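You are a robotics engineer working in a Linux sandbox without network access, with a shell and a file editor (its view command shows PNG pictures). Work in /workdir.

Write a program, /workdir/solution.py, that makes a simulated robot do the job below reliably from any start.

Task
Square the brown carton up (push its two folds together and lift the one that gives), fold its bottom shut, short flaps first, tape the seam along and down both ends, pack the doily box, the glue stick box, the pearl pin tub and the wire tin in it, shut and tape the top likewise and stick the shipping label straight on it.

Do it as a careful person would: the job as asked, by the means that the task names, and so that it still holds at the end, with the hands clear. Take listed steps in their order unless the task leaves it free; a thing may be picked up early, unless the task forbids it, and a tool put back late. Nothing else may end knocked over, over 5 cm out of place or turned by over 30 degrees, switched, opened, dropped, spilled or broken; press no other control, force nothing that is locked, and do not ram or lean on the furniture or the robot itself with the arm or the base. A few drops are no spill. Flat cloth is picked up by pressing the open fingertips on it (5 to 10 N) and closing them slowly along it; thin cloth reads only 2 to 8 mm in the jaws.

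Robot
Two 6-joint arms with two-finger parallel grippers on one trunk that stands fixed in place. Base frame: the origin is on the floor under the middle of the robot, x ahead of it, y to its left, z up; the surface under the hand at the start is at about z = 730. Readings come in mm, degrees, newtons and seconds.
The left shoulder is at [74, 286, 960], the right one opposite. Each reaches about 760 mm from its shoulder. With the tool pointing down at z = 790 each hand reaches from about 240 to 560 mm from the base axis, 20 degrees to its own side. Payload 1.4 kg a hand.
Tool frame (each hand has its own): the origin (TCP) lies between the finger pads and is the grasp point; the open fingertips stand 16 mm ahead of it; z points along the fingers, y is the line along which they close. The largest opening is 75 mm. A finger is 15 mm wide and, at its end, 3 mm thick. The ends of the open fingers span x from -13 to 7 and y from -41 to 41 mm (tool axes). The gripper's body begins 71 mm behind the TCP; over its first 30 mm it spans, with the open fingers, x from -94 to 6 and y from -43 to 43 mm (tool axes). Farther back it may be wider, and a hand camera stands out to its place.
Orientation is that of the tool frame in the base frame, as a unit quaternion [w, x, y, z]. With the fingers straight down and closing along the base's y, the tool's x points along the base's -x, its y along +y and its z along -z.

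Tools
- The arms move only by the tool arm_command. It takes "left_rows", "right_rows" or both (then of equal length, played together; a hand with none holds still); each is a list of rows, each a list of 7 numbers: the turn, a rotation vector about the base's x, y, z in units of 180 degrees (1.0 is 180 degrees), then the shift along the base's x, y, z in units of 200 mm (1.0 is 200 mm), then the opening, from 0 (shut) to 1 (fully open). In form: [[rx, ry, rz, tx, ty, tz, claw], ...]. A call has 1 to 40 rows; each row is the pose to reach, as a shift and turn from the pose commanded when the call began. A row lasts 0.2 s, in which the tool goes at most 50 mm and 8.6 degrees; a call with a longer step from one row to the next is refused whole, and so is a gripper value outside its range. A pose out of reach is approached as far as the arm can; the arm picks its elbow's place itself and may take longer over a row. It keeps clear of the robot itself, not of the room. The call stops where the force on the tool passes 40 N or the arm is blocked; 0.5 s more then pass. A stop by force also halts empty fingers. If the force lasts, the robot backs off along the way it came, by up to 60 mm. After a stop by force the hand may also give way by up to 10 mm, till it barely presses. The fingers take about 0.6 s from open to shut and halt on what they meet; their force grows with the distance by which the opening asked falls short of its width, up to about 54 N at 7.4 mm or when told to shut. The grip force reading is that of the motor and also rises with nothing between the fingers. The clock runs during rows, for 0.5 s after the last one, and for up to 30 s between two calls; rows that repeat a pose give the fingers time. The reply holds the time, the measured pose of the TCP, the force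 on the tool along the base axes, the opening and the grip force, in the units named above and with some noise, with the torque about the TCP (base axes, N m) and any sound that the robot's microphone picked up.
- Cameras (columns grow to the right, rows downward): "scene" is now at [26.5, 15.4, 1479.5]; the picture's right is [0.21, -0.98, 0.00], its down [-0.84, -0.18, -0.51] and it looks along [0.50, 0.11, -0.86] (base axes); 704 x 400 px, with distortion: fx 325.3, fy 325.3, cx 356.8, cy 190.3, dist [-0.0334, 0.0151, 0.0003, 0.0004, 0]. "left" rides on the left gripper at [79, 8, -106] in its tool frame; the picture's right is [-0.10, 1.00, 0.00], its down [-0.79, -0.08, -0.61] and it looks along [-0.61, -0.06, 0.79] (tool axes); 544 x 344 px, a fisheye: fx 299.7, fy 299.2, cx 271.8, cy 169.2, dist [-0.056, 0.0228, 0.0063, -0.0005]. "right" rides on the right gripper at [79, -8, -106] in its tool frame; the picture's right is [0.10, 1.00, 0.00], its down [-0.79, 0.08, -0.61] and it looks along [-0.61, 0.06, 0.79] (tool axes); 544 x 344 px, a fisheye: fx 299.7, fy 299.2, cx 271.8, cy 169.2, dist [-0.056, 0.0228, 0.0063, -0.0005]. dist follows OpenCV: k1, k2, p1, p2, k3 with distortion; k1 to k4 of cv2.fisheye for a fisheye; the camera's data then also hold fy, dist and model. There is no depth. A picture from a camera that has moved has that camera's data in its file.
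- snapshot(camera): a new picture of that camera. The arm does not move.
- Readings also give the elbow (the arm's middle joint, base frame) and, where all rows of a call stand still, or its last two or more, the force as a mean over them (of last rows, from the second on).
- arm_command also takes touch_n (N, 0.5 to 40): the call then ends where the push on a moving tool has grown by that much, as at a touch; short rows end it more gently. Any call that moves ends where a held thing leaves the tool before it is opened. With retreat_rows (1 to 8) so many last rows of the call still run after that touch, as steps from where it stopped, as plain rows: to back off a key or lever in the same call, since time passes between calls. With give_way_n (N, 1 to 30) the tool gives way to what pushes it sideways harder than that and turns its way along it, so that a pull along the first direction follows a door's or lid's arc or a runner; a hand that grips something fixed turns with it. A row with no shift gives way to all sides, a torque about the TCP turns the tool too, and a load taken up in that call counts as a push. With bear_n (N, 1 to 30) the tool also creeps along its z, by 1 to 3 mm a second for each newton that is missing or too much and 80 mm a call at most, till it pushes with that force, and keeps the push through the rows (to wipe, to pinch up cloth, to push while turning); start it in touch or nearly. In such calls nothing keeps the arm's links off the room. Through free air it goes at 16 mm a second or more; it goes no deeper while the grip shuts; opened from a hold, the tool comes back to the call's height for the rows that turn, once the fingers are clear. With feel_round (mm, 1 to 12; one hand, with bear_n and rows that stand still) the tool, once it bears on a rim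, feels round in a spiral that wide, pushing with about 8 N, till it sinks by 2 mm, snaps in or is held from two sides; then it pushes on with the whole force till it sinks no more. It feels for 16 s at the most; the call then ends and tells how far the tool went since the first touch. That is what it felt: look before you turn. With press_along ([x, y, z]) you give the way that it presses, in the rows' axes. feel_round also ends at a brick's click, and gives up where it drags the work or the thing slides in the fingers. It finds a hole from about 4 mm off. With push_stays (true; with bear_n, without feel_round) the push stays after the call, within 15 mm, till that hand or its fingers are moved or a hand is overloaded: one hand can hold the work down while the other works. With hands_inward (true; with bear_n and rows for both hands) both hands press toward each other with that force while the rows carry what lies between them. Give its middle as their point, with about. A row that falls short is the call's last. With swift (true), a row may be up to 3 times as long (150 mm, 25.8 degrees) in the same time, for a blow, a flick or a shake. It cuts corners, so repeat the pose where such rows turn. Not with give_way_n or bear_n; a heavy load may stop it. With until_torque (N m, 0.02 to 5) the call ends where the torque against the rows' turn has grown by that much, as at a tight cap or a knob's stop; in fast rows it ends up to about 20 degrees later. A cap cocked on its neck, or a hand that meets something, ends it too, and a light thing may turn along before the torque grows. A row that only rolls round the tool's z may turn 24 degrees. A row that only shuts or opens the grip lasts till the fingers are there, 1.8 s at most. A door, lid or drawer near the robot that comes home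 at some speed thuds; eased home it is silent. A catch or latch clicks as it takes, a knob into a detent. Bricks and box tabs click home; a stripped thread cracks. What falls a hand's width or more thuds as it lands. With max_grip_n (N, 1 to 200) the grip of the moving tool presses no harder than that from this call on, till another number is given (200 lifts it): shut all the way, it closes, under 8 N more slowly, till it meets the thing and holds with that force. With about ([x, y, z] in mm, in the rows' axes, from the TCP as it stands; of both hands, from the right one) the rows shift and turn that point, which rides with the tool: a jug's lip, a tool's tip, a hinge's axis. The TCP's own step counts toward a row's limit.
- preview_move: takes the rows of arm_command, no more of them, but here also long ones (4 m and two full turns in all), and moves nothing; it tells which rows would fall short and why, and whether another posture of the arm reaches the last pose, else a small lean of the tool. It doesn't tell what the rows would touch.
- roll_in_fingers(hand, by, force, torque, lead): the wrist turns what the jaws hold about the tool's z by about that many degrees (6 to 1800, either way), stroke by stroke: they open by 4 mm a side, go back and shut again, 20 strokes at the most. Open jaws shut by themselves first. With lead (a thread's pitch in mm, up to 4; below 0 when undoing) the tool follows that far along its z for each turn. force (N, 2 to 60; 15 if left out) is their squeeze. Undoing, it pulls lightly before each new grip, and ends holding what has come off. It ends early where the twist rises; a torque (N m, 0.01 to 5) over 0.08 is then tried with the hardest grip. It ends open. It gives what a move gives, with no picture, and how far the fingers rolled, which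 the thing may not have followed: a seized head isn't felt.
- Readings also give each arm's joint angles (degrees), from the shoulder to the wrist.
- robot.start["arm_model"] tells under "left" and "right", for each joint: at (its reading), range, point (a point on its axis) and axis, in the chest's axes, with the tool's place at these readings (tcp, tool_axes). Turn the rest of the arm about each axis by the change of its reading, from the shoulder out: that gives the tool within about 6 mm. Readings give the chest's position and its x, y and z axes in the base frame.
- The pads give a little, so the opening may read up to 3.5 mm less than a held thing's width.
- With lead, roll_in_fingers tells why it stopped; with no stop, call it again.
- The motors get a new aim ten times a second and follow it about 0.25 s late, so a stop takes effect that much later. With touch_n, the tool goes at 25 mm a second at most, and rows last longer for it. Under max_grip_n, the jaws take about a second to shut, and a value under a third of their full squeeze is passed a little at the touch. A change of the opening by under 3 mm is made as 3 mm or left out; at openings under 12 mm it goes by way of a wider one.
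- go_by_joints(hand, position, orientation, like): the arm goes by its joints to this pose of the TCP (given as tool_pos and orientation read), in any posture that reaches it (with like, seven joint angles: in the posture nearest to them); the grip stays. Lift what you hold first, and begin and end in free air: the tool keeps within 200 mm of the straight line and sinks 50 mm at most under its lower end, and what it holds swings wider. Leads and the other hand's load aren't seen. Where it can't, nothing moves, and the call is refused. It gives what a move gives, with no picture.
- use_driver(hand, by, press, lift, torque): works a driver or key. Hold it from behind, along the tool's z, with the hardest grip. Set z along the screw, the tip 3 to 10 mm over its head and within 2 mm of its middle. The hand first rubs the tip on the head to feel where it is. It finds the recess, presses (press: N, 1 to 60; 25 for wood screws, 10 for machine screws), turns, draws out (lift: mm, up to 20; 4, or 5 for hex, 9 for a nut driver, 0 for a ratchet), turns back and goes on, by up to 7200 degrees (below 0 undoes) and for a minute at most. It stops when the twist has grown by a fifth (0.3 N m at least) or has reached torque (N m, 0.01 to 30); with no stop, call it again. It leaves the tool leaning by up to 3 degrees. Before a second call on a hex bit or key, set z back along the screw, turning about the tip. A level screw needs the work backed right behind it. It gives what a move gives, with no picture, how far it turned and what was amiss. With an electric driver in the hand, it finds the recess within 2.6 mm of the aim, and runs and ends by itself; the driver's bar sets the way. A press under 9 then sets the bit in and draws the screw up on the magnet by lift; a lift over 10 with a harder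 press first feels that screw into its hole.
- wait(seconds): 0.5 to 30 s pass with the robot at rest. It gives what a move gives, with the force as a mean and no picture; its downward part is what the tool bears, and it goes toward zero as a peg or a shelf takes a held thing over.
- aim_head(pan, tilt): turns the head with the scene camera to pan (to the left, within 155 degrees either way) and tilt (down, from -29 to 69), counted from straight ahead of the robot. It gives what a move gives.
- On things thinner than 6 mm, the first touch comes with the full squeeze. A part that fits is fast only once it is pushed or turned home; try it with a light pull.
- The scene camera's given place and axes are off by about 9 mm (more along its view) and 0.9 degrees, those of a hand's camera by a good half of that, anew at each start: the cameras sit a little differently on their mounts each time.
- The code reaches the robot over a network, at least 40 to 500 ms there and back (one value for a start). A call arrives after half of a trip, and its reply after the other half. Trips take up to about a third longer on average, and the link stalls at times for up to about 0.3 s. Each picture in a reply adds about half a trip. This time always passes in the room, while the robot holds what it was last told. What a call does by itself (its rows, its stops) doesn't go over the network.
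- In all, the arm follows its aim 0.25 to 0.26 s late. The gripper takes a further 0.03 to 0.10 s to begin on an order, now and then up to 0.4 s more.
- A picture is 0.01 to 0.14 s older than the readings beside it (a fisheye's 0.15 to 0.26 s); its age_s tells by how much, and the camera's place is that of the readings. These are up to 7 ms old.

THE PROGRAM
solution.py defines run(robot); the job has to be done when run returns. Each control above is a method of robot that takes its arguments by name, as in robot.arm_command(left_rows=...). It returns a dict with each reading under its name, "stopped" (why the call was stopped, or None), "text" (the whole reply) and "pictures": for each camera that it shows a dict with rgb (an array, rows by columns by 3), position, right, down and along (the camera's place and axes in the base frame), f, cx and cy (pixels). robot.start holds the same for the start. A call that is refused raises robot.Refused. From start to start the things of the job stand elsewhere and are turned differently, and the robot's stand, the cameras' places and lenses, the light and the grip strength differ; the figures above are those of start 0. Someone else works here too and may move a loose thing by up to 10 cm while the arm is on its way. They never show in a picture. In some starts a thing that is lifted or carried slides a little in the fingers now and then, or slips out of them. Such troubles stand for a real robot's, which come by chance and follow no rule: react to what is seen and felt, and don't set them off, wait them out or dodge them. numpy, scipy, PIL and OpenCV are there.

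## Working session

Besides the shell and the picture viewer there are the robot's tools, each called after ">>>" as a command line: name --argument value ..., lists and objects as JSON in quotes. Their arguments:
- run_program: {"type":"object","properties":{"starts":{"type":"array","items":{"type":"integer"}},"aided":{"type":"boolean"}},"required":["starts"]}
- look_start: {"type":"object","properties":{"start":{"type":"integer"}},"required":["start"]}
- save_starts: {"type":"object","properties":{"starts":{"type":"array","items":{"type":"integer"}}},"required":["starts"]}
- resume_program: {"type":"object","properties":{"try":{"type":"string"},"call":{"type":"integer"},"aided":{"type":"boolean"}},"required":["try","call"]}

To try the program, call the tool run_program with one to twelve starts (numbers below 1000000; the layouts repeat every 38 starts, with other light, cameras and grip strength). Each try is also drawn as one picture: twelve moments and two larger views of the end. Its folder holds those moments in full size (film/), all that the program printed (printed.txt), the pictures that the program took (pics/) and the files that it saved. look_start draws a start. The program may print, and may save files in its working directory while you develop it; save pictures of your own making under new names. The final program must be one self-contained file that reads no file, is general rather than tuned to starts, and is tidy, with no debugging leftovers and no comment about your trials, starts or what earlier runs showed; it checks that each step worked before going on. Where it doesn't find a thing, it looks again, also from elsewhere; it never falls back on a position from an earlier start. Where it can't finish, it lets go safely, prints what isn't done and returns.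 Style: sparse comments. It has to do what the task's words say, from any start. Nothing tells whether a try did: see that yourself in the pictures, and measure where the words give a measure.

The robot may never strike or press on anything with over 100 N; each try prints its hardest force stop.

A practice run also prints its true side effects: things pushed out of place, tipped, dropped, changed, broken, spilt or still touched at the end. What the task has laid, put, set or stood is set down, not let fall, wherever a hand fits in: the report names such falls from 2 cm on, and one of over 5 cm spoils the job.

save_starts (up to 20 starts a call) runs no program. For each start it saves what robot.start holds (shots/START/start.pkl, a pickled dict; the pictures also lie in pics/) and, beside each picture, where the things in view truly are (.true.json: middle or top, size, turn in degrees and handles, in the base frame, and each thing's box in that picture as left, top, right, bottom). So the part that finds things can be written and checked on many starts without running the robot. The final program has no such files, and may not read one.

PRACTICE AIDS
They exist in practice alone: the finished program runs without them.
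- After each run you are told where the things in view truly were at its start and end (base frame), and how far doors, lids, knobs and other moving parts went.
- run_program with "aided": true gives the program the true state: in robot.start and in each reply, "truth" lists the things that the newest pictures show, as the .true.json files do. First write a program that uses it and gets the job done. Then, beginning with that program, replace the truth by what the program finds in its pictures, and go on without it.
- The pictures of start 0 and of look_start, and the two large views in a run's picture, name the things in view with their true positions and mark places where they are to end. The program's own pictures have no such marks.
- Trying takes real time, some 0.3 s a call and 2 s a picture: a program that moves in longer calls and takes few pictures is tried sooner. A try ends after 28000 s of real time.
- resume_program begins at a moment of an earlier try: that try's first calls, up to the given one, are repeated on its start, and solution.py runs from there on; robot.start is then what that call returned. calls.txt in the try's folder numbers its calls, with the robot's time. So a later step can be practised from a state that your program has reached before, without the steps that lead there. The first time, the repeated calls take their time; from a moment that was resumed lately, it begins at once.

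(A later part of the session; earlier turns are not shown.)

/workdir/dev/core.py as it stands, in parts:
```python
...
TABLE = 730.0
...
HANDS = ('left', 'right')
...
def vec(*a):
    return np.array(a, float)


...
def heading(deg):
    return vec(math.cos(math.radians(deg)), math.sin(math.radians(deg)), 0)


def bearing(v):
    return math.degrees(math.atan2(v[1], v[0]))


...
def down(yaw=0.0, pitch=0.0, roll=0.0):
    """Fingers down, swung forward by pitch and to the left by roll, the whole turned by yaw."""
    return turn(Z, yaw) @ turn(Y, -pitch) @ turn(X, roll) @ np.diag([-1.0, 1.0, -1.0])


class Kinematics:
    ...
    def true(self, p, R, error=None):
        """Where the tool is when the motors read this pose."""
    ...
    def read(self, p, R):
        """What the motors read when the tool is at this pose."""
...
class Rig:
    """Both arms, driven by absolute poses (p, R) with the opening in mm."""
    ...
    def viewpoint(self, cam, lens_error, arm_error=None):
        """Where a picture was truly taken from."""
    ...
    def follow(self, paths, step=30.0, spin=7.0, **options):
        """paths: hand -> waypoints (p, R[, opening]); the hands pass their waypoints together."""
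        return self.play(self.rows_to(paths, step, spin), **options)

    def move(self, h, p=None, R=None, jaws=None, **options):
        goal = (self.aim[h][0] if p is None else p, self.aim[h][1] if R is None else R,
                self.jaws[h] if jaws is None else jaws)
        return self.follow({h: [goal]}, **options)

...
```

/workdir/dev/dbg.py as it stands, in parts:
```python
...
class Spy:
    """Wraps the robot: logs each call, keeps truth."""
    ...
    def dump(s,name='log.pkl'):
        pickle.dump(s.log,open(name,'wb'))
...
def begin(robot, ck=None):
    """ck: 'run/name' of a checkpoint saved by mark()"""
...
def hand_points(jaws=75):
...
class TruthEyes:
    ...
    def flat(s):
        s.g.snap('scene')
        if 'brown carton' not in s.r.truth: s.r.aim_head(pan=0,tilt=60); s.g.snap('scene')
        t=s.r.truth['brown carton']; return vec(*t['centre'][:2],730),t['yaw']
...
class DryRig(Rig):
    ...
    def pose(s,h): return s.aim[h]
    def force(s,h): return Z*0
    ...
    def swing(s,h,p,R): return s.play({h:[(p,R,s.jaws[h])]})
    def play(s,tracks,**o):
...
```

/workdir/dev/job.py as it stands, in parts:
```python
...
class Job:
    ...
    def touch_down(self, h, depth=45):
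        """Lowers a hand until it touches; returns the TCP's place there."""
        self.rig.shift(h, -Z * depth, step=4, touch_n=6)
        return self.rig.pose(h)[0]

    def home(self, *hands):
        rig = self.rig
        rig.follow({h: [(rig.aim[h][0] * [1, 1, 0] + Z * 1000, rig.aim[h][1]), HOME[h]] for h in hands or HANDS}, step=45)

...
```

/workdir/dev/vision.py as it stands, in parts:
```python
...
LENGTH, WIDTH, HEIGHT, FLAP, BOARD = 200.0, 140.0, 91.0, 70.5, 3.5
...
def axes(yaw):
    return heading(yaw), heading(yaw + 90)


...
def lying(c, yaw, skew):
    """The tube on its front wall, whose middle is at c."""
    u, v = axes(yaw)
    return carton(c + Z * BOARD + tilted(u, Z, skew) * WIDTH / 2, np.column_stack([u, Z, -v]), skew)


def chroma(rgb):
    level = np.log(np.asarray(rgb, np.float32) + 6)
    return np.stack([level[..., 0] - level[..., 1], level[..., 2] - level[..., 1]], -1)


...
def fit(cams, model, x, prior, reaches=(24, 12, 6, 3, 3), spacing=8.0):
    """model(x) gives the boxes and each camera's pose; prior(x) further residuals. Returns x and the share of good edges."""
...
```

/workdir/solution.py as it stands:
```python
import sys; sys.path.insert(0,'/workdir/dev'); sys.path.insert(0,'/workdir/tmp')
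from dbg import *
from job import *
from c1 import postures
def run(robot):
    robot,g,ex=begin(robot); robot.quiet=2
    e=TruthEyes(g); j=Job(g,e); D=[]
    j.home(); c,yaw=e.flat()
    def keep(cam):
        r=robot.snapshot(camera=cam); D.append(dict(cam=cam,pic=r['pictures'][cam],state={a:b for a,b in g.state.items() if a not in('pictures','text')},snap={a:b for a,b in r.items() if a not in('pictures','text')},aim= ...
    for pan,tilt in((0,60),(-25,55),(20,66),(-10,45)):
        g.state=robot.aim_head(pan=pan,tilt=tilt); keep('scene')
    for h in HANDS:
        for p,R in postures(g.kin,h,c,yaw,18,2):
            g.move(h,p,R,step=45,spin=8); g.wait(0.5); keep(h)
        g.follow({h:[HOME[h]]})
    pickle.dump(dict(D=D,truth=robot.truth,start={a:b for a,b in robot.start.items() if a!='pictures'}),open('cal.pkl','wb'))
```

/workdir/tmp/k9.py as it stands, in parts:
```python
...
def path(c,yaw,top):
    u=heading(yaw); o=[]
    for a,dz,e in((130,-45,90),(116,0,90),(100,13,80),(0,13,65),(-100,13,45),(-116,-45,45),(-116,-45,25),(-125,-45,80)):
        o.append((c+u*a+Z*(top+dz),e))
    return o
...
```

```bash
cd /workdir; cat dev/vision.py; cat dev/job.py
```

```text
from core import *

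LENGTH, WIDTH, HEIGHT, FLAP, BOARD = 200.0, 140.0, 91.0, 70.5, 3.5
SHORT_HEIGHT = 84.0


def axes(yaw):
    return heading(yaw), heading(yaw + 90)


def tilted(a, b, deg):
    return a * math.cos(math.radians(deg)) + b * math.sin(math.radians(deg))


def carton(centre, R, skew=90.0, upper=(0, 0, 0, 0), lower=(0, 0, 0, 0)):
    """The panels as (middle, half sides). R: length, width, tube axis; flaps: left, right, near, far."""
    u, v, w = R.T
    side = tilted(u, v, skew)
    out = tilted(u, v, skew - 90)
    walls = ((-u * LENGTH / 2, -out, side, WIDTH, SHORT_HEIGHT), (u * LENGTH / 2, out, side, WIDTH, SHORT_HEIGHT),
             (-side * WIDTH / 2, -v, u, LENGTH, HEIGHT), (side * WIDTH / 2, v, u, LENGTH, HEIGHT))
    panels = []
    for k, (at, normal, along, length, height) in enumerate(walls):
        middle = centre + at + normal * BOARD / 2
        panels.append([middle, along * (length / 2 + 0.7), w * (height / 2 + 2.5), normal * BOARD / 2])
        for end, angles in ((w, upper), (-w, lower)):
            d = tilted(end, -normal, angles[k])
            panels.append([middle + end * height / 2 + d * (FLAP + 2.5) / 2, along * (length / 2 - 2.8),
                           d * (FLAP - 2.5) / 2, tilted(normal, end, angles[k]) * BOARD / 2])
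    return np.array(panels)


def lying(c, yaw, skew):
    """The tube on its front wall, whose middle is at c."""
    u, v = axes(yaw)
    return carton(c + Z * BOARD + tilted(u, Z, skew) * WIDTH / 2, np.column_stack([u, Z, -v]), skew)


def chroma(rgb):
    level = np.log(np.asarray(rgb, np.float32) + 6)
    return np.stack([level[..., 0] - level[..., 1], level[..., 2] - level[..., 1]], -1)


def hits(solids, origin, rays):
    """Distance along each ray to each box (inf for a miss)."""
    inverse = np.linalg.inv(solids[:, 1:])
    o = np.einsum('kj,kji->ki', origin - solids[:, 0], inverse)
    d = np.einsum('nj,kji->nki', rays, inverse) + 1e-12
    a, b = (-1 - o) / d, (1 - o) / d
    enter, leave = np.minimum(a, b).max(2), np.maximum(a, b).min(2)
    return np.where((enter < leave) & (enter > 0), enter, np.inf)


def outline(cam, solids, spacing):
    """Points on the outline of the boxes: their box, place on it, pixel and outward normal."""
    index, local, along = [], [], []
    for k, solid in enumerate(solids):
        for axis in range(3):
            count = int(2 * np.linalg.norm(solid[1 + axis]) / spacing)
            for a, b in ((-1, -1), (-1, 1), (1, -1), (1, 1)):
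                for t in (np.arange(count) + 0.5) / max(count, 1) * 2 - 1:
                    index.append(k)
                    local.append([1, *np.roll([t, a, b], axis)])
                    along.append(unit(solid[1 + axis]))
    index, local = np.array(index), np.array(local)
    pts = np.einsum('ni,nij->nj', local, solids[index])
    px = cam.project(pts)
    tangent = cam.project(pts + np.array(along)) - px
    normal = tangent[:, ::-1] * [1, -1] / (np.linalg.norm(tangent, axis=1)[:, None] + 1e-9)
    size = vec(*cam.rgb.shape[1::-1])
    seen = ((pts - cam.p) @ cam.R[:, 2] > 30) & (px > 4).all(1) & (px < size - 5).all(1)
    index, local, px, normal = index[seen], local[seen], px[seen], normal[seen]
    if not len(px):
        return index, local, px, normal
    free = {s: np.all([np.isinf(hits(solids, cam.p, cam.rays(px + normal * s * d))).all(1) for d in (0.05, 3)], 0) for s in (1, -1)}
    keep = free[1] ^ free[-1]
    return index[keep], local[keep], px[keep], (normal * np.where(free[1], 1, -1)[:, None])[keep]


def find_edges(cam, px, normal, reach):
    """How far along each normal the thing's colour gives way to the table's, and whether it does."""
    d = np.arange(-reach - 4, reach + 4.01, 0.5)
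    at = (px[:, None] + normal[:, None] * d[:, None]).astype(np.float32)
    f = cv2.remap(cam.warmth, at[..., 0], at[..., 1], cv2.INTER_LINEAR, borderValue=0.5)
    total = np.cumsum(np.clip(f, -0.1, 1.1), 1)
    n = f.shape[1] - 16
    inside, outside = (total[:, 5:5 + n] - total[:, 0:n]) / 5, (total[:, 15:15 + n] - total[:, 10:10 + n]) / 5
    score = np.where((inside > 0.72) & (outside < 0.25), inside - outside + 1 - 0.3 * np.abs(d[8:-8]) / reach, 0)
    best = score.argmax(1)
    rows = np.arange(len(px))
    window = f[rows[:, None], best[:, None] + np.arange(1, 16)]
    hi, lo = inside[rows, best][:, None], outside[rows, best][:, None]
    share = np.clip((window - lo) / np.maximum(hi - lo, 0.1), 0, 1)
    return d[best + 8] + (share.sum(1) - 7.5) * 0.5, score[rows, best] > 0


def fit(cams, model, x, prior, reaches=(24, 12, 6, 3, 3), spacing=8.0):
    """model(x) gives the boxes and each camera's pose; prior(x) further residuals. Returns x and the share of good edges."""
    x = np.array(x, float)

    def place(x):
        solids, poses = model(x)
        for cam, (p, R) in zip(cams, poses):
            cam.p, cam.R = p, R
        return solids

    for reach in reaches:
        solids, marks, count = place(x), [], 0
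        for cam in cams:
            index, local, px, normal = outline(cam, solids, spacing)
            count += len(px)
            if len(px):
                d, ok = find_edges(cam, px, normal, reach)
                marks.append((cam, index[ok], local[ok], (px + normal * d[:, None])[ok], normal[ok]))

        def residual(x):
            solids = place(x)
            return np.concatenate([((cam.project(np.einsum('ni,nij->nj', local, solids[index])) - px) * normal).sum(1)
                                   for cam, index, local, px, normal in marks] + [prior(x)])

        r = residual(x)
        n = len(r) - len(prior(x))
        J = np.column_stack([(residual(x + 0.01 * e) - r) / 0.01 for e in np.eye(len(x))])
        step = np.zeros(len(x))
        for scale in np.geomspace(reach, max(0.6, reach / 6), 6):
            w = np.ones(len(r))
            w[:n] = 0.25 / (1 + ((r + J @ step)[:n] / scale) ** 2) ** 2
            step = -np.linalg.solve(J.T @ (J * w[:, None]) + 1e-9 * np.eye(len(x)), J.T @ (r * w))
        x += step
    r = residual(x)[:n]
    fit.last = marks, r, np.linalg.inv(J.T @ (J * w[:, None]) + 1e-9 * np.eye(len(x)))
    return x, np.sum(np.abs(r) < 1.5) / max(count, 1)
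from core import *

LENGTH, WIDTH, HEIGHT, FLAP, BOARD = 200.0, 140.0, 91.0, 68.0, 3.5
SHORT_HINGE, LONG_HINGE = 158.0, 162.0
SIDE = {'left': -1, 'right': 1}
HOME = {'left': (vec(290, 390, 1000), down(0, 20)), 'right': (vec(290, -400, 1000), down(0, 20))}
BENCH, BENCH_YAW = vec(400, -50, TABLE), -58.0


def axes(yaw):
    return heading(yaw), heading(yaw + 90)


def tilted(a, b, deg):
    return a * math.cos(math.radians(deg)) + b * math.sin(math.radians(deg))


class Job:
    def __init__(self, rig, eyes):
        self.rig, self.eyes = rig, eyes

    def press(self, h, p, R, force):
        return self.rig.kin[h].pressing(p, R, force)

    def touch_down(self, h, depth=45):
        """Lowers a hand until it touches; returns the TCP's place there."""
        self.rig.shift(h, -Z * depth, step=4, touch_n=6)
        return self.rig.pose(h)[0]

    def home(self, *hands):
        rig = self.rig
        rig.follow({h: [(rig.aim[h][0] * [1, 1, 0] + Z * 1000, rig.aim[h][1]), HOME[h]] for h in hands or HANDS}, step=45)

    def slide_flat(self, c, yaw, goal, goal_yaw):
        rig = self.rig
        R = {h: down((yaw + goal_yaw) / 4 + 45, 0, SIDE[h] * 20) for h in HANDS}
        along = {'left': -45, 'right': 185}
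        u, v = axes(yaw)
        across = {h: float(np.clip((300 - (c + u * along[h])[0]) / v[0], 10, 90)) for h in HANDS}

        def spot(h, t):
            u, v = axes(yaw + (goal_yaw - yaw) * t)
            return c + (goal - c) * t + u * along[h] + v * across[h]

        rig.follow({h: [(spot(h, 0) + Z * z, R[h], 0) for z in (150, 48)] for h in HANDS}, step=40)
        z = {h: self.touch_down(h)[2] - TABLE for h in HANDS}
        paths = {h: [] for h in HANDS}
        for t in [0, 0, *np.linspace(0, 1, 14), 1]:
            for h in HANDS:
                way = spot(h, 1) - spot(h, 0)
                drag = 2.5 * min(1, t * 4) * way / max(15, np.linalg.norm(way))
                paths[h].append(self.press(h, spot(h, t) + Z * z[h], R[h], drag - Z * 5))
        rig.follow(paths)
        rig.follow({h: [(rig.pose(h)[0] + Z * dz, R[h]) for dz in (0, 30)] for h in HANDS})

    def square_up(self, c, yaw, gauge=10):
        rig = self.rig
        u = heading(yaw)
        R = {'left': down(yaw + 90, 0, -35), 'right': down(yaw + 90, 0, 30)}
        jaws = {'left': 0, 'right': gauge}
        fold = {'left': c - u * (LENGTH / 2 + 11), 'right': c + u * (LENGTH / 2 + WIDTH + 11)}
        rig.follow({h: [(fold[h] + u * SIDE[h] * 24 + Z * z, R[h], jaws[h]) for z in (60, 38)] for h in HANDS})
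        z = {h: self.touch_down(h)[2] - TABLE for h in HANDS}
        rig.follow({h: [self.press(h, fold[h] + u * SIDE[h] * gap + Z * z[h], R[h], -u * SIDE[h] * push - Z * 2.5)
                        for gap, push in ((24, 0), (16, 2), (0, 4), (0, 7), (0, 9))] for h in HANDS}, step=6)
        a, b = (rig.pose(h)[0] for h in HANDS)
        print('contact',z,a,b,np.dot(b-a,u))
        hinge = b - WIDTH * tilted(u, Z, 2)

        def arc(plan):
            push = [f * tilted(u, Z, 0.6 * (t - 2)) for t, f in plan]
            rig.follow({'left': [self.press('left', a, R['left'], u * np.dot(f, u) - Z * 2.5) for f in push],
                        'right': [self.press('right', hinge + WIDTH * tilted(u, Z, t), R['right'], -f)
                                  for (t, _), f in zip(plan, push)]})

        arc([(2, 13), (3, 16), (5, 17), (8, 17), (12, 17), (16, 16), (20, 15), (25, 14), (30, 12), (35, 11), (40, 10)])
        span = np.dot(rig.pose('right')[0] - rig.pose('left')[0] - (b - a), u)
        print('span',span,rig.force('left'),rig.force('right'))
        arc([(t, np.interp(t, (40, 60, 90), (10, 7, 5))) for t in range(45, 91, 5)])
        hinge += u * np.dot(rig.pose('left')[0] - a, u)
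        a = rig.pose('left')[0]
        rig.follow({'left': [(a - u * back + Z * up, R['left']) for back, up in ((12, 8), (50, 70), (170, 190))]})
        rig.follow({'right': [self.press('right', hinge + WIDTH * tilted(u, Z, t), R['right'], -Z * 3) for t in range(94, 135, 4)]})
        rig.wait(1)
        rig.follow({'right': [(hinge + WIDTH * tilted(u, Z, t) + 4 * tilted(u, Z, t - 90), R['right']) for t in range(130, 79, -5)]})
        rig.shift('right', Z * 60 + u * 30)

    def stand_up(self, c, yaw, goal, goal_yaw):
        """Lifts the lying tube by its near upper flap and stands it on its far end."""
        rig = self.rig
        half = HEIGHT / 2 + FLAP
        start = c + heading(yaw + 90) * half
        end = goal - heading(goal_yaw + 90) * (WIDTH / 2 + BOARD)

        def hold(tilt, slack=0, lift=0, back=0):
            u, v = axes(np.interp(tilt, (30, 85), (yaw, goal_yaw)))
            edge = start + (end - start) * np.interp(tilt, (28, 65), (0, 1)) + Z * lift
            T = turn(u, -tilt)
            p = edge + T @ (-v * (half + HEIGHT / 2 + 42) + Z * (WIDTH + 1.5 * BOARD) - u * 15)
            z = -T @ tilted(-v, Z, slack)
            R = frame(tilted(z, u, 24), np.cross(u, z))
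            return p - R[:, 2] * back, R

        p, R = hold(0, 30, 0, 75)
        rig.follow({'left': [(p + Z * 60, R, 75), (p, R), hold(0, 30)]})
        rig.follow({'left': [(*hold(30 * k, 30 - 30 * k), 75 - 75 * k) for k in np.linspace(0, 1, 9)]}, max_grip_n=30)
        rig.grip('left', 0, 30)
        rig.follow({'left': [hold(t, 0, np.interp(t, (30, 35, 60, 90), (15, 25, 40, 50))) for t in range(30, 91, 5)]}, step=20, spin=5)
        print(self.touch_down('left', 70) - hold(90)[0])
        rig.grip('left', 50)
        rig.shift('left', Z * 55 - heading(goal_yaw) * 30)

    def fold(self, h, hinge, inward, posture, strength, last, holder=None, twist=0.0):
        """Pushes a flap round its hinge with a fingertip; posture(tip, deg) gives the hand's pose for that."""
        rig = self.rig
        lag = 0.0
        if holder:
            held, was = rig.aim[holder], rig.pose(holder)[0]
        for stage in ((-5, 3, 10, 16, 22, 28), (35, 45), (*range(55, last, 12), last)):
            paths = {k: [] for k in (h, holder) if k}
            for deg in stage:
                r = np.interp(deg, (0, 42, 65, 120), (48, 54, 52, 48))
                force = np.interp(deg, (-5, 25, 60), (0, 6, 5)) * strength * tilted(inward, -Z, min(deg, 90))
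                p, R, jaws = posture(hinge + r * tilted(Z, inward, deg) - 2 * tilted(inward, -Z, deg), deg)
                paths[h].append((*self.press(h, p + inward * lag * np.interp(deg, (45, 90), (1, 0.3)), R, force), jaws))
                if holder:
                    turned = turn(Z, np.interp(deg, (3, 22), (0, twist))) @ held[1]
                    paths[holder].append(self.press(holder, held[0], turned, -force * [1, 1, 0]))
            rig.follow(paths, step=12)
            slip = p - rig.pose(h)[0] + (rig.pose(holder)[0] - was if holder else 0)
            lag += np.dot(slip, inward)
            rig.snap('scene'); self.eyes.note((deg, slip, round(lag), rig.force('left'), rig.force('right')))

    def tuck_short_flaps(self, c, yaw, skew):
        """Folds each short flap in and creases it against its wall, so that it stays down."""
        rig = self.rig
        u, v = axes(yaw)
        hinge = {h: c + Z * SHORT_HINGE + u * SIDE[h] * (LENGTH + BOARD) / 2 - v * 10 for h in HANDS}
        R = {h: down(yaw + 90, 25, SIDE[h] * 6) for h in HANDS}

        def posture(h, jaws=70):
            return lambda tip, deg: (tip - R[h][:, 2] * 16 + u * SIDE[h] * (jaws / 2 + 3), R[h], jaws)

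        def inside(h, inward, up, jaws):
            return hinge[h] - u * SIDE[h] * (inward - jaws / 2) + Z * up - R[h][:, 2] * 16, R[h], jaws

        self.arrive({'left': inside('left', -28, 46, 70),
                     'right': (hinge['right'] + 45 * tilted(Z, u, 6) - v * 6, down(yaw + skew, 25, 6), 70)})
        rig.grip('right', 0)
        for h, holder in (('left', 'right'), ('right', 'left')):
            if h == 'right':
                rig.grip(h, 40)
                rig.shift(h, Z * 55)
                self.arrive({h: inside(h, -28, 46, 70)})
            self.fold(h, hinge[h], -u * SIDE[h], posture(h), 1.0, 110, holder, 90 - skew if h == 'left' else 0)
            rig.follow({h: [inside(h, 36, -32, 50), inside(h, 26, -38, 34), inside(h, 16, -38, 18)]}, step=6, max_grip_n=15)
            rig.snap('scene'); self.eyes.note(('pinched', rig.opening(h)))
        rig.follow({h: [inside(h, *k) for k in ((26, -38, 36), (38, -28, 56), (48, -8, 70), (48, 25, 70), (48, 95, 70))]
                    for h in HANDS}, step=14)

    def arrive(self, goals, above=55):
        self.rig.follow({h: [(p + Z * above, R, jaws), (p, R, jaws)] for h, (p, R, jaws) in goals.items()})

    def shut_long_flaps(self, c, yaw, level=LONG_HINGE):
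        """Folds both long flaps down; the left hand stays on them, across the seam."""
        rig = self.rig
        u, v = axes(yaw)
        near = c + Z * level - v * (WIDTH + BOARD) / 2 - u * 45
        far = c + Z * level + v * (WIDTH + BOARD) / 2 + u * 52

        def straddle(inward, up, lean, jaws, force=0 * Z):
            """Places the outer fingertip; the inner one keeps the short flap down meanwhile."""
            R = turn(u, lean) @ down(yaw, -20)
            p = far - v * inward + Z * up - R[:, 2] * 16 - R[:, 1] * jaws / 2
            return *self.press('right', p, R, force), jaws

        def span(tip, deg):
            R = down(yaw, 40)
            return tip - R[:, 2] * 16 + v * 25, R, 50

        rig.follow({'left': [(near + Z * z, down(yaw, 40), 70) for z in (105, 75, 45)],
                    'right': [straddle(-5, 135, 35, 65), straddle(-15, 90, 35, 65), straddle(-45, 45, 35, 65)]})
        rig.grip('left', 0)
        held = rig.aim['left']
        plan = [(-45, 30, 35, 0, 0), (-25, 30, 35, 4, 0), (0, 30, 35, 6, 2), (27, 30, 35, 6, 5), (42, 22, 25, 3, 6), (50, 0, 15, 0, 8)]
        for k in plan:
            rig.follow({'right': [straddle(k[0], k[1], k[2], 65, -v * k[3] - Z * k[4])], 'left': [self.press('left', *held, v * k[3])]}, step=10)
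            rig.snap('scene'); self.eyes.note((k, rig.force('left'), rig.force('right')))
        rig.follow({'right': [straddle(35, 35, 15, 65), straddle(20, 75, 20, 65), straddle(25, 75, 20, 0), straddle(30, 50, 20, 0),
                              straddle(42, 22, 20, 0, -Z * 5), straddle(45, 0, 20, 0, -Z * 10), straddle(45, 0, 20, 0, -Z * 18)]}, step=14)
        rig.snap('scene'); self.eyes.note(('pressed', rig.force('left'), rig.force('right')))
        rig.grip('left', 50)
        self.fold('left', near, v, span, 1.4, 97)
        rig.shift('right', Z * 80)
```

```bash
cd /workdir; cat dev/dbg.py; cat dev/montage.py; cat tmp/d1.py
```

```text
from core import *
import pickle, os, json
np.set_printoptions(precision=1, suppress=True, linewidth=200)
class Halt(Exception): pass
class Spy:
    """Wraps the robot: logs each call, keeps truth."""
    def __init__(s, robot):
        s.r=robot; s.start=robot.start; s.Refused=robot.Refused; s.quiet=False; s.strict=False; s.n=0; s.truth={}; s.log=[]
        s._t(robot.start)
    def _t(s,r):
        for t in r.get('truth',[]) or []: s.truth[t['name']]=t
    def __getattr__(s,name):
        f=getattr(s.r,name)
        def g(**k):
            r=f(**k); s.n+=1; s._t(r)
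            s.log.append((s.n,name,k,{a:b for a,b in r.items() if a not in('pictures','text')}))
            if name not in('snapshot','preview_move') and (not s.quiet or any('out of reach' in a for a in r) or (r['stopped'] and not (s.quiet==2 and 'as much as was asked' in r['stopped']))):
                hs=[h for h in HANDS if h+'_rows' in k or k.get('hand')==h]
                o={a:b for a,b in k.items() if not a.endswith('_rows') and a not in ('like','position','orientation','hand')}
                line=f'  #{s.n} {name[:4]} {o if o else ""} '
                for h in hs:
                    line+=f"{h[0].upper()} {np.array(r[h+'_tool_pos'])} F{np.array(r[h+'_ft_force'])} o{r[h+'_opening']} g{r[h+'_finger_force']} "
                known=('left_','right_','chest','head','time','text','truth','pictures','stopped')
                ex={a:b for a,b in r.items() if not a.startswith(known) and 'joints allow' not in a}
                print(line, (r['stopped'] or '').replace('; the commanded pose now lies on the row\'s line, as far along as the tool got',' [line]').replace('the force on the tool changed by as much as was asked','touch'), ex or '')
            if getattr(s,'strict',0) is True and name=='arm_command' and (any('out of reach' in a for a in r) or (r['stopped'] and 'as much as was asked' not in r['stopped'] and 'held thing' not in r['stopped'])): raise Halt()
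            return r
        return g
    def show(s,*keys):
        for n,t in s.truth.items():
            if any(k in n for k in keys):
                print('   T',n.replace('brown carton','bc'),t.get('centre',t.get('top')),{a:t[a] for a in ('yaw','tilt','now','size') if a in t})
    def dump(s,name='log.pkl'):
        pickle.dump(s.log,open(name,'wb'))
def load_cam(path):
    d=json.load(open(path+'.json')); d['rgb']=cv2.imread(path+'.png')[...,::-1]
    return Camera(d)
def camera_pose(h, at, target, up):
    """tool pose such that the hand camera stands at `at`, looking at target, picture-up (toward the fingertips' side) near `up`"""
    s=1 if h=='left' else -1
    Rc=Rot.from_matrix(np.column_stack([[-0.10*s,1,0],[-0.79,-0.08*s,-0.61],[-0.61,-0.06*s,0.79]])).as_matrix()
    a=unit(np.array(target,float)-at); d=-unit(up-a*np.dot(a,up))
    R=np.column_stack([np.cross(d,a),d,a])@Rc.T
    return at-R@vec(79,8*s,-106),R
def rectify(cam,z,x0,x1,y0,y1,s=2.0,grid=50):
    xs=np.arange(x1,x0,-1/s); ys=np.arange(y1,y0,-1/s)
    P=np.stack([*np.meshgrid(xs,ys,indexing='ij'),np.full((len(xs),len(ys)),z)],-1)
    px=cam.project(P).astype(np.float32)
    im=cv2.remap(np.ascontiguousarray(cam.rgb[...,::-1]),px[...,0],px[...,1],cv2.INTER_CUBIC)
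    if grid:
        ov=im.copy()
        for x in np.arange(math.ceil(x0/grid)*grid,x1,grid):
            r=int((x1-x)*s); cv2.line(ov,(0,r),(im.shape[1],r),(255,255,255),1); cv2.putText(im,str(int(x)),(0,r-2),0,0.4,(0,0,255),1); cv2.putText(ov,str(int(x)),(0,r-2),0,0.4,(0,0,255),1)
        for y in np.arange(math.ceil(y0/grid)*grid,y1,grid):
            c=int((y1-y)*s); cv2.line(ov,(c,0),(c,im.shape[0]),(255,255,255),1); cv2.putText(im,str(int(y)),(c+1,10),0,0.4,(0,0,255),1); cv2.putText(ov,str(int(y)),(c+1,10),0,0.4,(0,0,255),1)
        im=cv2.addWeighted(im,0.6,ov,0.4,0)
    return im
def tile(ims,c):
    H=max(i.shape[0] for i in ims); W=max(i.shape[1] for i in ims); rows=(len(ims)+c-1)//c
    m=np.zeros((rows*H,c*W,3),np.uint8)
    for k,i in enumerate(ims): m[k//c*H:k//c*H+i.shape[0],k%c*W:k%c*W+i.shape[1]]=i
    return m

def carton_state(robot):
    T=robot.truth; o=[]
    c=T.get('brown carton')
    if c: o.append(f"c{[round(x) for x in c['centre']]} y{c['yaw']:.0f} t{c['tilt']}")
    for n,t in sorted(T.items()):
        if 'now' in t and abs(t['now'])>1.5 and 'back wall' not in n and 'right wall' not in n: o.append(''.join(w[0] for w in n.split()[2:])+f"={t['now']:.0f}")
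    print('   T',' '.join(o))

def begin(robot, ck=None):
    """ck: 'run/name' of a checkpoint saved by mark()"""
    import glob
    robot=Spy(robot); g=Rig(robot); extra={}
    if ck:
        run,name=ck.split('/')
        d=pickle.load(open(glob.glob(f'/workdir/runs/{run}_*')[0]+f'/ck_{name}.pkl','rb'))
        g.aim,g.jaws,robot.n,extra=d['aim'],d['jaws'],d['n'],d['extra']
        robot.truth={**d['truth'],**robot.truth}
    return robot,g,extra
def mark(g,name,**extra):
    pickle.dump(dict(aim=g.aim,jaws=g.jaws,n=g.robot.n,extra=extra,truth=g.robot.truth),open(f'ck_{name}.pkl','wb'))
    print('CK',name,'call',g.robot.n)

def offline_kin(s=2):
    st=pickle.load(open(f'/workdir/shots/{s}/start.pkl','rb'))
    return {h:Kinematics(st['arm_model'][h],np.array(st['chest position'])) for h in HANDS}

def hand_points(jaws=75):
    g=jaws/2; P=[]
    for s in(-1,1):
        for x,z,t in((7,16,3),(-8,16,3),(-29,-5,10),(-50,-27,16),(-72,-36,19),(-94,-45,23),(-94,-60,23),(7,-60,23),(7,-48,23),(7,-16,13)):
            P+=[(x,s*g,z),(x,s*(g+t),z)]
        P+=[(x,s*43,z) for x in(-94,-44,6) for z in(-60,-82)]
        P+=[(95,s*20,-119),(79,s*20,-103),(79,s*20,-135),(40,0,-117)]
    P+=[(-44+30*math.cos(a),30*math.sin(a),z) for a in np.arange(0,6.2,.785) for z in(-120,-165,-210)]
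    return np.array(P,float)
def plate_clear(p,R,jaws=75):
    P=p+hand_points(jaws)@R.T
    return np.maximum(P[:,0]-160,P[:,2]-862).min()
def check(K,h,poses,jaws=75):
    return (round(min(K[h].margin(*w[:2]) for w in poses)),round(min(plate_clear(*w[:2],jaws) for w in poses)))

class TruthEyes:
    def __init__(s,g): s.g=g; s.r=g.robot
    def flat(s):
        s.g.snap('scene')
        if 'brown carton' not in s.r.truth: s.r.aim_head(pan=0,tilt=60); s.g.snap('scene')
        t=s.r.truth['brown carton']; return vec(*t['centre'][:2],730),t['yaw']
    def note(s,t):
        print(t,end=''); carton_state(s.r)
    def standing(s,snap=True):
        if snap: s.g.snap('scene')
        T=s.r.truth; t=T['brown carton']; skew=T['brown carton left wall']['now']
        c=vec(*t['centre'][:2],730)+heading(t['yaw']+skew)*71.75
        return c,t['yaw'],skew

def arm_spheres(kin,p,R,jaws):
    q,P=kin.solve(p,R)
    if q is None: return None
    _,_,ax,_=kin.forward(q); s,el,j4,w=P; d=unit(w-j4); n=ax[1]; a5=np.cross(d,n)
    L=lambda a,b,k: [a+(b-a)*t for t in np.linspace(0,1,k)]
    o=[(c,33.3) for c in L(w+a5*68+d*5.6,w+d*5.6,3)]+[(c,36) for c in L(j4,el,6)]+[(j4+n*s*12+a5*3.6,43.3) for s in(-1,1)]
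    o+=[(c,24) for c in L(w,p+R@vec(-44,0,-100),4)]+[(p+R@vec(a,s*40,-69),5) for a in np.linspace(-87,-3,4) for s in(-1,0,1)]
    o+=[(c,6) for s in(-1,1) for c in L(p+R@vec(0,s*(jaws/2+2),8),p+R@vec(-15,s*(jaws/2+12),-45),3)+[p+R@vec(-50,s*(jaws/2+12),-40),p+R@vec(-84,s*(jaws/2+12),-50)]]
    o+=[(p+R@vec(79,0,-119),16),(p+R@vec(40,0,-117),10),(p+R@vec(-88,0,-100),10)]
    return np.array([a for a,b in o]),np.array([b for a,b in o])
def arm_gap(K,left,right):
    A=arm_spheres(K['left'],*left);B=arm_spheres(K['right'],*right)
    if A is None or B is None: return -99
    return (np.linalg.norm(A[0][:,None]-B[0],axis=2)-A[1][:,None]-B[1]).min()
class DryRig(Rig):
    """Checks commanded poses without a robot."""
    def __init__(s,start=2,verbose=True):
        from job import HOME
        s.kin=offline_kin(start); s.aim=dict(HOME); s.jaws={h:75. for h in HANDS}; s.verbose=verbose; s.worst=[99,999,999]; s.state={}; s.robot=None
    def pose(s,h): return s.aim[h]
    def force(s,h): return Z*0
    def opening(s,h): return s.jaws[h]
    def snap(s,c): pass
    def wait(s,t): pass
    def swing(s,h,p,R): return s.play({h:[(p,R,s.jaws[h])]})
    def play(s,tracks,**o):
        m={h:99 for h in tracks}; gap=999; pl=999
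        for i in range(len(next(iter(tracks.values())))):
            for h,t in tracks.items():
                s.aim[h],s.jaws[h]=t[i][:2],t[i][2]; m[h]=min(m[h],s.kin[h].margin(*t[i][:2])); pl=min(pl,plate_clear(*t[i]))
            gap=min(gap,arm_gap(s.kin,*[(*s.aim[h],s.jaws[h]) for h in HANDS]))
        s.worst=[min(s.worst[0],*m.values()),min(s.worst[1],gap),min(s.worst[2],pl)]
        if s.verbose and (s.verbose>1 or min(m.values())<8 or gap<15 or pl<15):
            import inspect
            f=[x for x in inspect.stack() if x.filename.endswith(('job.py','solution.py')) or 'tmp/' in x.filename]
            print('  ',' < '.join(f'{x.function}:{x.lineno}' for x in f[:2]),{h[0]:round(v) for h,v in m.items()},'gap',round(gap),'plate',round(pl))
class NoEyes:
    def note(s,t): pass
#!/usr/bin/env python3
"""montage.py run_dir [names...] [-s scale] [-c cols] [-o out] [-r x0,y0,x1,y1]"""
import sys,glob,os,cv2,numpy as np,argparse
ap=argparse.ArgumentParser(); ap.add_argument('run'); ap.add_argument('names',nargs='*')
ap.add_argument('-s',type=float,default=1); ap.add_argument('-c',type=int,default=2); ap.add_argument('-o',default='/workdir/tmp/a.png'); ap.add_argument('-r',default=None)
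a=ap.parse_args()
run=sorted(glob.glob(f'/workdir/runs/{a.run}*'))[-1] if a.run!='last' else sorted(glob.glob('/workdir/runs/*'),key=os.path.getmtime)[-1]
fs=[]
for n in a.names or ['*']:
    fs+=sorted(glob.glob(f'{run}/pics/*{n}*.png'.replace('**','*').replace('**','*')) if not n.startswith('/') else glob.glob(run+n))
fs=[f for f in fs if not os.path.basename(f).startswith('000') or '000' in a.names]
ims=[]
for f in fs:
    im=cv2.imread(f)
    if a.r and im.shape[1]!=544:
        x0,y0,x1,y1=map(int,a.r.split(',')); im=im[y0:y1,x0:x1]
    im=cv2.resize(im,None,fx=a.s,fy=a.s,interpolation=cv2.INTER_CUBIC if a.s>1 else cv2.INTER_AREA)
    cv2.putText(im,os.path.basename(f)[:-4],(3,14),0,0.5,(0,0,255),1); ims.append(im)
H=max(i.shape[0] for i in ims); W=max(i.shape[1] for i in ims)
rows=(len(ims)+a.c-1)//a.c
m=np.zeros((rows*H,a.c*W,3),np.uint8)
for k,i in enumerate(ims): m[k//a.c*H:k//a.c*H+i.shape[0],k%a.c*W:k%a.c*W+i.shape[1]]=i
cv2.imwrite(a.o,m); print(run,len(ims),m.shape)
import sys; sys.path.insert(0,'/workdir/dev')
from dbg import *
from job import *
g=DryRig(verbose=2); j=Job(g,NoEyes())
c=vec(405,-70,730)
j.shut_long_flaps(c,-52)
```

View /workdir/start0/pics/000_scene.png

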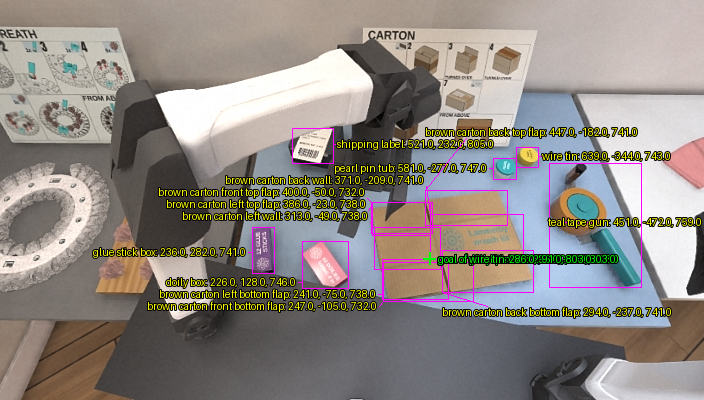

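```bash
cd /workdir; cat tmp/c2.py; echo ------; cat tmp/c7.py | head -80; ls runs | tail -8; python3 -c "
import json
for t in json.load(open('shots/2/pics/000_scene.true.json'))['things']: print({k:v for k,v in t.items() if k!='box'})"
```

```text
import sys; sys.path.insert(0,'/workdir/dev')
from dbg import *
from vision import *
def prep(cam):
    ch=chroma(cam.rgb); w=ch[...,0]-ch[...,1]
    lo=np.median(w[(w<-0.1)&(cam.rgb.sum(2)>200)]) if ((w<-0.1)&(cam.rgb.sum(2)>200)).sum()>2000 else np.percentile(w,10)
    cam.warmth=((w-lo)/0.92).astype(np.float32); return cam
def draw(cam,solids):
    im=cv2.resize(np.ascontiguousarray(cam.rgb[...,::-1]),None,fx=2,fy=2,interpolation=cv2.INTER_CUBIC)
    for q in outline(cam,solids,6)[2]: cv2.circle(im,(int(q[0]*2+1),int(q[1]*2+1)),1,(0,0,255),-1)
    return im
if __name__=='__main__':
  import time,glob
  out={}; ims=[]
  for s in (2,40,78,8,33,17):
    d=pickle.load(open(glob.glob(f'/workdir/runs/04[67]_start{s}/cal.pkl')[0],'rb')); T=d['truth']; a,b=T['brown carton left top flap']['centre'],T['brown carton right top flap']['centre'];yaw=bearing(np.subtract(b,a)); print(s,yaw,T['brown carton']['yaw']); d['flat']=vec(*T['brown carton']['centre'][:2],730),yaw; S=lying(*d['flat'],2.1); t0=time.time()
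    for k,e in enumerate(d['D']):
        cam=prep(Camera(e['pic'])); p0,R0=cam.p.copy(),cam.R.copy()
        model=lambda x:(S,[(p0+x[:3],Rot.from_rotvec(np.radians(x[3:])).as_matrix()@R0)])
        x,q=fit([cam],model,np.zeros(6),lambda x:x/[20,20,20,3,3,3],reaches=(40,24,12,6,3,3))
        e['true']=cam.p.copy(),cam.R.copy(); e['q']=q; e['cov']=fit.last[2]
        if 0: print(s,k,e['cam'],x,round(q,2),np.round(np.median(np.abs(fit.last[1])),2),np.round(np.median(fit.last[1]),2),np.sqrt(np.diag(fit.last[2])))
        if k in(6,30): ims.append(draw(cam,S))
    out[s]=d; print(time.time()-t0)
  cv2.imwrite('/workdir/tmp/a.png',tile(ims[:4],2)); pickle.dump(out,open('/workdir/tmp/cal.pkl','wb'))
------
from c5 import *
for h in HANDS:
  for s in out:
    K,D=data(s,h); D=[e for e in D if e['dir'].any()]
    e_=np.array([e['q']-e['qa'] for e in D]); tau=np.array([e['tau'] for e in D]); dr=np.array([e['dir'] for e in D])
    co=[];rs=[]
    for j in range(6):
        A=np.c_[tau[:,j],dr[:,j]]; c=np.linalg.lstsq(A,e_[:,j],rcond=None)[0]; co.append(c); rs.append((A@c-e_[:,j]).std())
    dp=np.array([K.forward(e['q'])[0]-K.forward(e['qa'])[0] for e in D])
    print(h[0],s,'sag',np.array(co)[:,0],'fric',np.array(co)[:,1],'res',np.array(rs),'dp',dp.mean(0).round(1),dp.std(0).round(1))
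# cross validation
rng=np.random.default_rng(0)
FL=np.array([0,0.04,0.02,0.5,0.75,1.0])
def est(K,D):
    A=[];Y=[]
    for e in D:
        B,y=blocks(K,e); y=y-B['off']/2@(FL*e['tau']); A.append(e['L']@np.hstack([B['base']*[3,3,1.5,.5,.5,1],B['off'],B['mount']*1.3])); Y.append(e['L']@y)
    A=np.vstack(A); return np.linalg.solve(A.T@A+np.eye(18),A.T@np.concatenate(Y))
def tcp(K,e,x):
    e=dict(e,mount=(0*Z,e['mount'][1])); B,_=blocks(K,e); return np.hstack([B['base']*[3,3,1.5,.5,.5,1],B['off']])@x[:12]
for n in (5,7,10):
    E=[]
    for h in HANDS:
        for s in out:
            K,D=data(s,h); full=est(K,D)
            for t in range(4):
                x=est(K,[D[i] for i in rng.choice(len(D),n,replace=False)]); E+=[tcp(K,e,x-full) for e in D]
            if n==5: print(h[0],s,'raw tcp err',np.mean([tcp(K,e,full) for e in D],0).round(1),np.std([tcp(K,e,full) for e in D],0).round(1))
    print(n,np.sqrt(np.mean(np.square(E),0)))
044_start2
045_start2
046_start2
046_start40
046_start78
047_start17
047_start33
047_start8
{'name': 'brown carton', 'centre': [386.0, 0.0, 732.0], 'size': [200.0, 91.0, 4.0], 'yaw': -88.0, 'tilt': 0, 'foot_top_z': [730.0, 733.0]}
{'name': 'doily box', 'centre': [496.0, 194.0, 746.0], 'size': [105.0, 54.0, 32.0], 'yaw': -64.0, 'tilt': 0, 'foot_top_z': [730.0, 762.0]}
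{'name': 'brown carton inside', 'top': [347.0, -1.0, 803.0], 'size': [188.0, 128.0], 'yaw': -88.0}
{'name': 'glue stick box', 'centre': [346.0, 247.0, 741.0], 'size': [108.0, 40.0, 22.0], 'yaw': -36.0, 'tilt': 0, 'foot_top_z': [730.0, 752.0]}
{'name': 'pearl pin tub', 'centre': [630.0, -142.0, 747.0], 'size': [52.0, 52.0, 35.0], 'yaw': 127.0, 'tilt': 0, 'foot_top_z': [730.0, 765.0]}
{'name': 'wire tin', 'centre': [788.0, -315.0, 743.0], 'size': [51.0, 51.0, 26.0], 'yaw': 159.0, 'tilt': 0, 'foot_top_z': [730.0, 756.0]}
{'name': 'shipping label', 'centre': [539.0, 330.0, 805.0], 'size': [76.0, 114.0, 0.0], 'yaw': -91.0, 'tilt': 0, 'foot_top_z': [804.0, 806.0]}
{'name': 'doily ruffle', 'centre': [202.0, 558.0, 769.0], 'size': [51.0, 50.0, 63.0], 'yaw': -16.0, 'tilt': 0, 'foot_top_z': [738.0, 801.0]}
{'name': 'doily ruffle', 'centre': [285.0, 574.0, 769.0], 'size': [51.0, 50.0, 63.0], 'yaw': 31.0, 'tilt': 0, 'foot_top_z': [738.0, 801.0]}
{'name': 'doily ruffle', 'centre': [186.0, 643.0, 769.0], 'size': [51.0, 50.0, 63.0], 'yaw': -157.0, 'tilt': 0, 'foot_top_z': [738.0, 801.0]}
{'name': 'doily ruffle', 'centre': [268.0, 659.0, 769.0], 'size': [51.0, 50.0, 63.0], 'yaw': -110.0, 'tilt': 0, 'foot_top_z': [738.0, 801.0]}
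{'name': 'ribbon bow', 'centre': [390.0, 595.0, 762.0], 'size': [66.0, 79.0, 47.0], 'yaw': 101.0, 'tilt': 0, 'foot_top_z': [739.0, 786.0]}
{'name': 'teal tape gun', 'centre': [497.0, -400.0, 759.0], 'size': [307.0, 125.0, 58.0], 'yaw': 16.0, 'tilt': 0, 'foot_top_z': [730.0, 788.0], 'handles': [[412.0, -442.0, 759.0]]}
{'name': 'pick board', 'centre': [277.0, 617.0, 743.0], 'size': [172.0, 252.0, 26.0], 'yaw': -79.0, 'tilt': 0, 'foot_top_z': [730.0, 756.0]}
{'name': 'doily ruffle', 'centre': [351.0, 675.0, 769.0], 'size': [51.0, 50.0, 63.0], 'yaw': -63.0, 'tilt': 0, 'foot_top_z': [738.0, 801.0]}
{'name': 'brown carton right bottom flap', 'centre': [315.0, -173.0, 734.0], 'handles': [[287.0, -151.0, 733.0]], 'moves': 'turns', 'axis': [-0.03, 1.0, -0.03], 'pivot': [350.0, -171.0, 734.0], 'now': -0.0, 'shut_open': [90.0, 0.0]}
```

```bash
cd /workdir; cat > dev/eyes.py <<'EOF'
from vision import *

HOME = {'left': (vec(290, 390, 1000), down(0, 20)), 'right': (vec(290, -400, 1000), down(0, 20))}
ARM_SPREAD = vec(1.2, 0.6, 1, 3, 2, 2, 9, 9, 4, 0.5, 0.5, 1)
LENS_SPREAD = {'scene': vec(9, 9, 12, 0.9, 0.9, 0.9), 'left': vec(5, 5, 6, 0.5, 0.5, 0.5), 'right': vec(5, 5, 6, 0.5, 0.5, 0.5)}
SURVEY = {
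    'left': ((350, 140, 890, 20, -25, -40), (260, -90, 870, 10, 10, -45), (250, -90, 950, -5, 5, -20),
             (300, 90, 850, -60, 30, 0), (370, -120, 850, -80, 50, -10), (380, 140, 870, -80, 25, -15),
             (410, 30, 870, -85, -20, 40), (380, 20, 860, -65, 55, 30)),
    'right': ((360, -110, 850, 35, 55, 25), (330, -210, 880, 30, 10, 25), (260, 150, 920, -45, 35, 45),
              (280, 20, 920, -20, -15, 40), (250, -30, 970, -40, -15, 5), (260, -230, 940, -45, 15, 45),
              (400, -50, 860, -30, 50, 0), (300, -250, 940, 40, 0, -45))}


class Eyes:
    def __init__(self, rig):
        self.rig = rig

    def snap(self, name):
        cam = self.rig.snap(name)
        tint = chroma(cam.rgb)
        warmth = tint[..., 0] - tint[..., 1]
        table = (warmth < -0.1) & (cam.rgb.sum(2) > 200)
        cam.warmth = (warmth - (np.median(warmth[table]) if table.sum() > 2000 else np.percentile(warmth, 10))) / 0.92
        return cam

    def look(self, pan, tilt):
        self.rig.state = self.rig.robot.aim_head(pan=float(pan), tilt=float(tilt))
        return self.snap('scene')

    def calibrate(self, c, yaw, known=False):
        """Pictures of the flat carton from many postures tell where the hands and cameras truly are."""
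        rig = self.rig
        cams = [self.look(*way) for way in ((-25, 55), (20, 66), (0, 60))]
        shift = np.clip(c + 70 * heading(yaw) - (380, -80, TABLE), (-40, -70, 0), (50, 60, 0))
        for h in HANDS:
            for posture in SURVEY[h]:
                rig.move(h, posture[:3] + shift, down(*posture[3:]), step=45, spin=8)
                cams.append(self.snap(h))
            rig.follow({h: [HOME[h]]}, step=45, spin=8)
        self.cams = cams
        return self.solve(cams, c, yaw, known)

    def solve(self, cams, c, yaw, known):
        rig = self.rig
        names = ('scene', *HANDS)
        spread = np.concatenate([vec(30, 30, 10) * (0.001 if known else 1), *(LENS_SPREAD[n] for n in names), ARM_SPREAD, ARM_SPREAD])

        def split(x):
            return dict(zip(names, x[3:21].reshape(3, 6))), dict(zip(HANDS, x[21:].reshape(2, 12)))

        def model(x):
            lens, arm = split(x)
            return (lying(c + vec(*x[:2], 0), yaw + x[2], 2.1),
                    [rig.viewpoint(cam, lens[cam.name], arm.get(cam.name)) for cam in cams])

        x, share = fit(cams, model, np.zeros(45), lambda x: x / spread, (40, 30, 20, 12, 6, 3, 3))
        print('calibration', x[:3], share, *split(x))
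        rig.lens_error, arm = split(x)
        for h in HANDS:
            rig.kin[h].error = arm[h]
            rig.aim[h] = rig.kin[h].true(*rig.order[h])
        return c + vec(*x[:2], 0), yaw + x[2]
EOF
python3 - <<'EOF'
import re
p='/workdir/dev/dbg.py'; s=open(p).read()
a=s.index('def begin('); b=s.index('def offline_kin')
s=s[:a]+'''def begin(robot, ck=None):
    """ck: 'run/name' of a checkpoint saved by mark()"""
    import glob
    robot=Spy(robot); extra={}
    if not ck: return robot,Rig(robot),extra
    run,name=ck.split('/')
    d=pickle.load(open(glob.glob(f'/workdir/runs/{run}_*')[0]+f'/ck_{name}.pkl','rb'))
    g=Rig.__new__(Rig); g.__dict__.update(d['rig']); g.robot=robot
    if 'left_tool_pos' in robot.start: g.state=robot.start
    robot.n,extra=d['n'],d['extra']
    robot.truth={**d['truth'],**robot.truth}
    return robot,g,extra
def mark(g,name,**extra):
    rig={k:v for k,v in g.__dict__.items() if k!='robot'}; rig['state']={k:v for k,v in g.state.items() if k!='pictures'}
    pickle.dump(dict(rig=rig,n=g.robot.n,extra=extra,truth=g.robot.truth),open(f'ck_{name}.pkl','wb'))
    print('CK',name,'call',g.robot.n)

'''+s[b:]
s=s.replace('from core import *','from eyes import *')
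s=s.replace('''class TruthEyes:
    def __init__(s,g): s.g=g; s.r=g.robot''','''class TruthEyes(Eyes):
    def __init__(s,g): s.g=s.rig=g; s.r=g.robot''')
s=s.replace('''        t=s.r.truth['brown carton']; return vec(*t['centre'][:2],730),t['yaw']
''','''        T=s.r.truth; t=T['brown carton']; yaw=t['yaw']
        if 'brown carton left top flap' in T and 'brown carton right top flap' in T:
            yaw=bearing(np.subtract(T['brown carton right top flap']['centre'],T['brown carton left top flap']['centre']))
        return vec(*t['centre'][:2],730),yaw
''')
s=s.replace("        from job import HOME\n","")
s=s.replace("    def swing(s,h,p,R): return s.play({h:[(p,R,s.jaws[h])]})\n","")
open(p,'w').write(s)
p='/workdir/dev/job.py'; s=open(p).read()
a=s.index('class Job:')
s='''from eyes import *

SHORT_HINGE, LONG_HINGE = 158.0, 161.5
SIDE = {'left': -1, 'right': 1}
BENCH, BENCH_YAW = vec(400, -50, TABLE), -58.0


'''+s[a:]
s=s.replace("half = HEIGHT / 2 + FLAP\n","half = HEIGHT / 2 + FLAP - 1\n")
open(p,'w').write(s)
EOF
cat > solution.py <<'EOF'
import sys; sys.path.insert(0,'/workdir/dev')
from dbg import *
from job import *
import time
def run(robot):
    robot,g,ex=begin(robot); robot.quiet=2; robot.strict=True
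    e=TruthEyes(g); j=Job(g,e)
    j.home(); e.look(0,60); c,yaw=e.flat(); t=time.time()
    print(c,yaw,e.calibrate(c,yaw,True),time.time()-t)
    mark(g,'cal')
    u,v=axes(yaw)
    for h,p in (('left',c-u*150),('right',c+u*280)):
        for R in (down(0,0,0),down(0,30,SIDE[h]*25)):
            g.move(h,p+Z*60,R,0); g.move(h,p+Z*35); j.touch_down(h); P,Q=g.pose(h)
            print(h,'tip z',(P+hand_points(0)@Q.T)[:,2].min(),g.force(h)); g.shift(h,Z*40)
        j.home(h)
EOF
```

```text
(no output)
```

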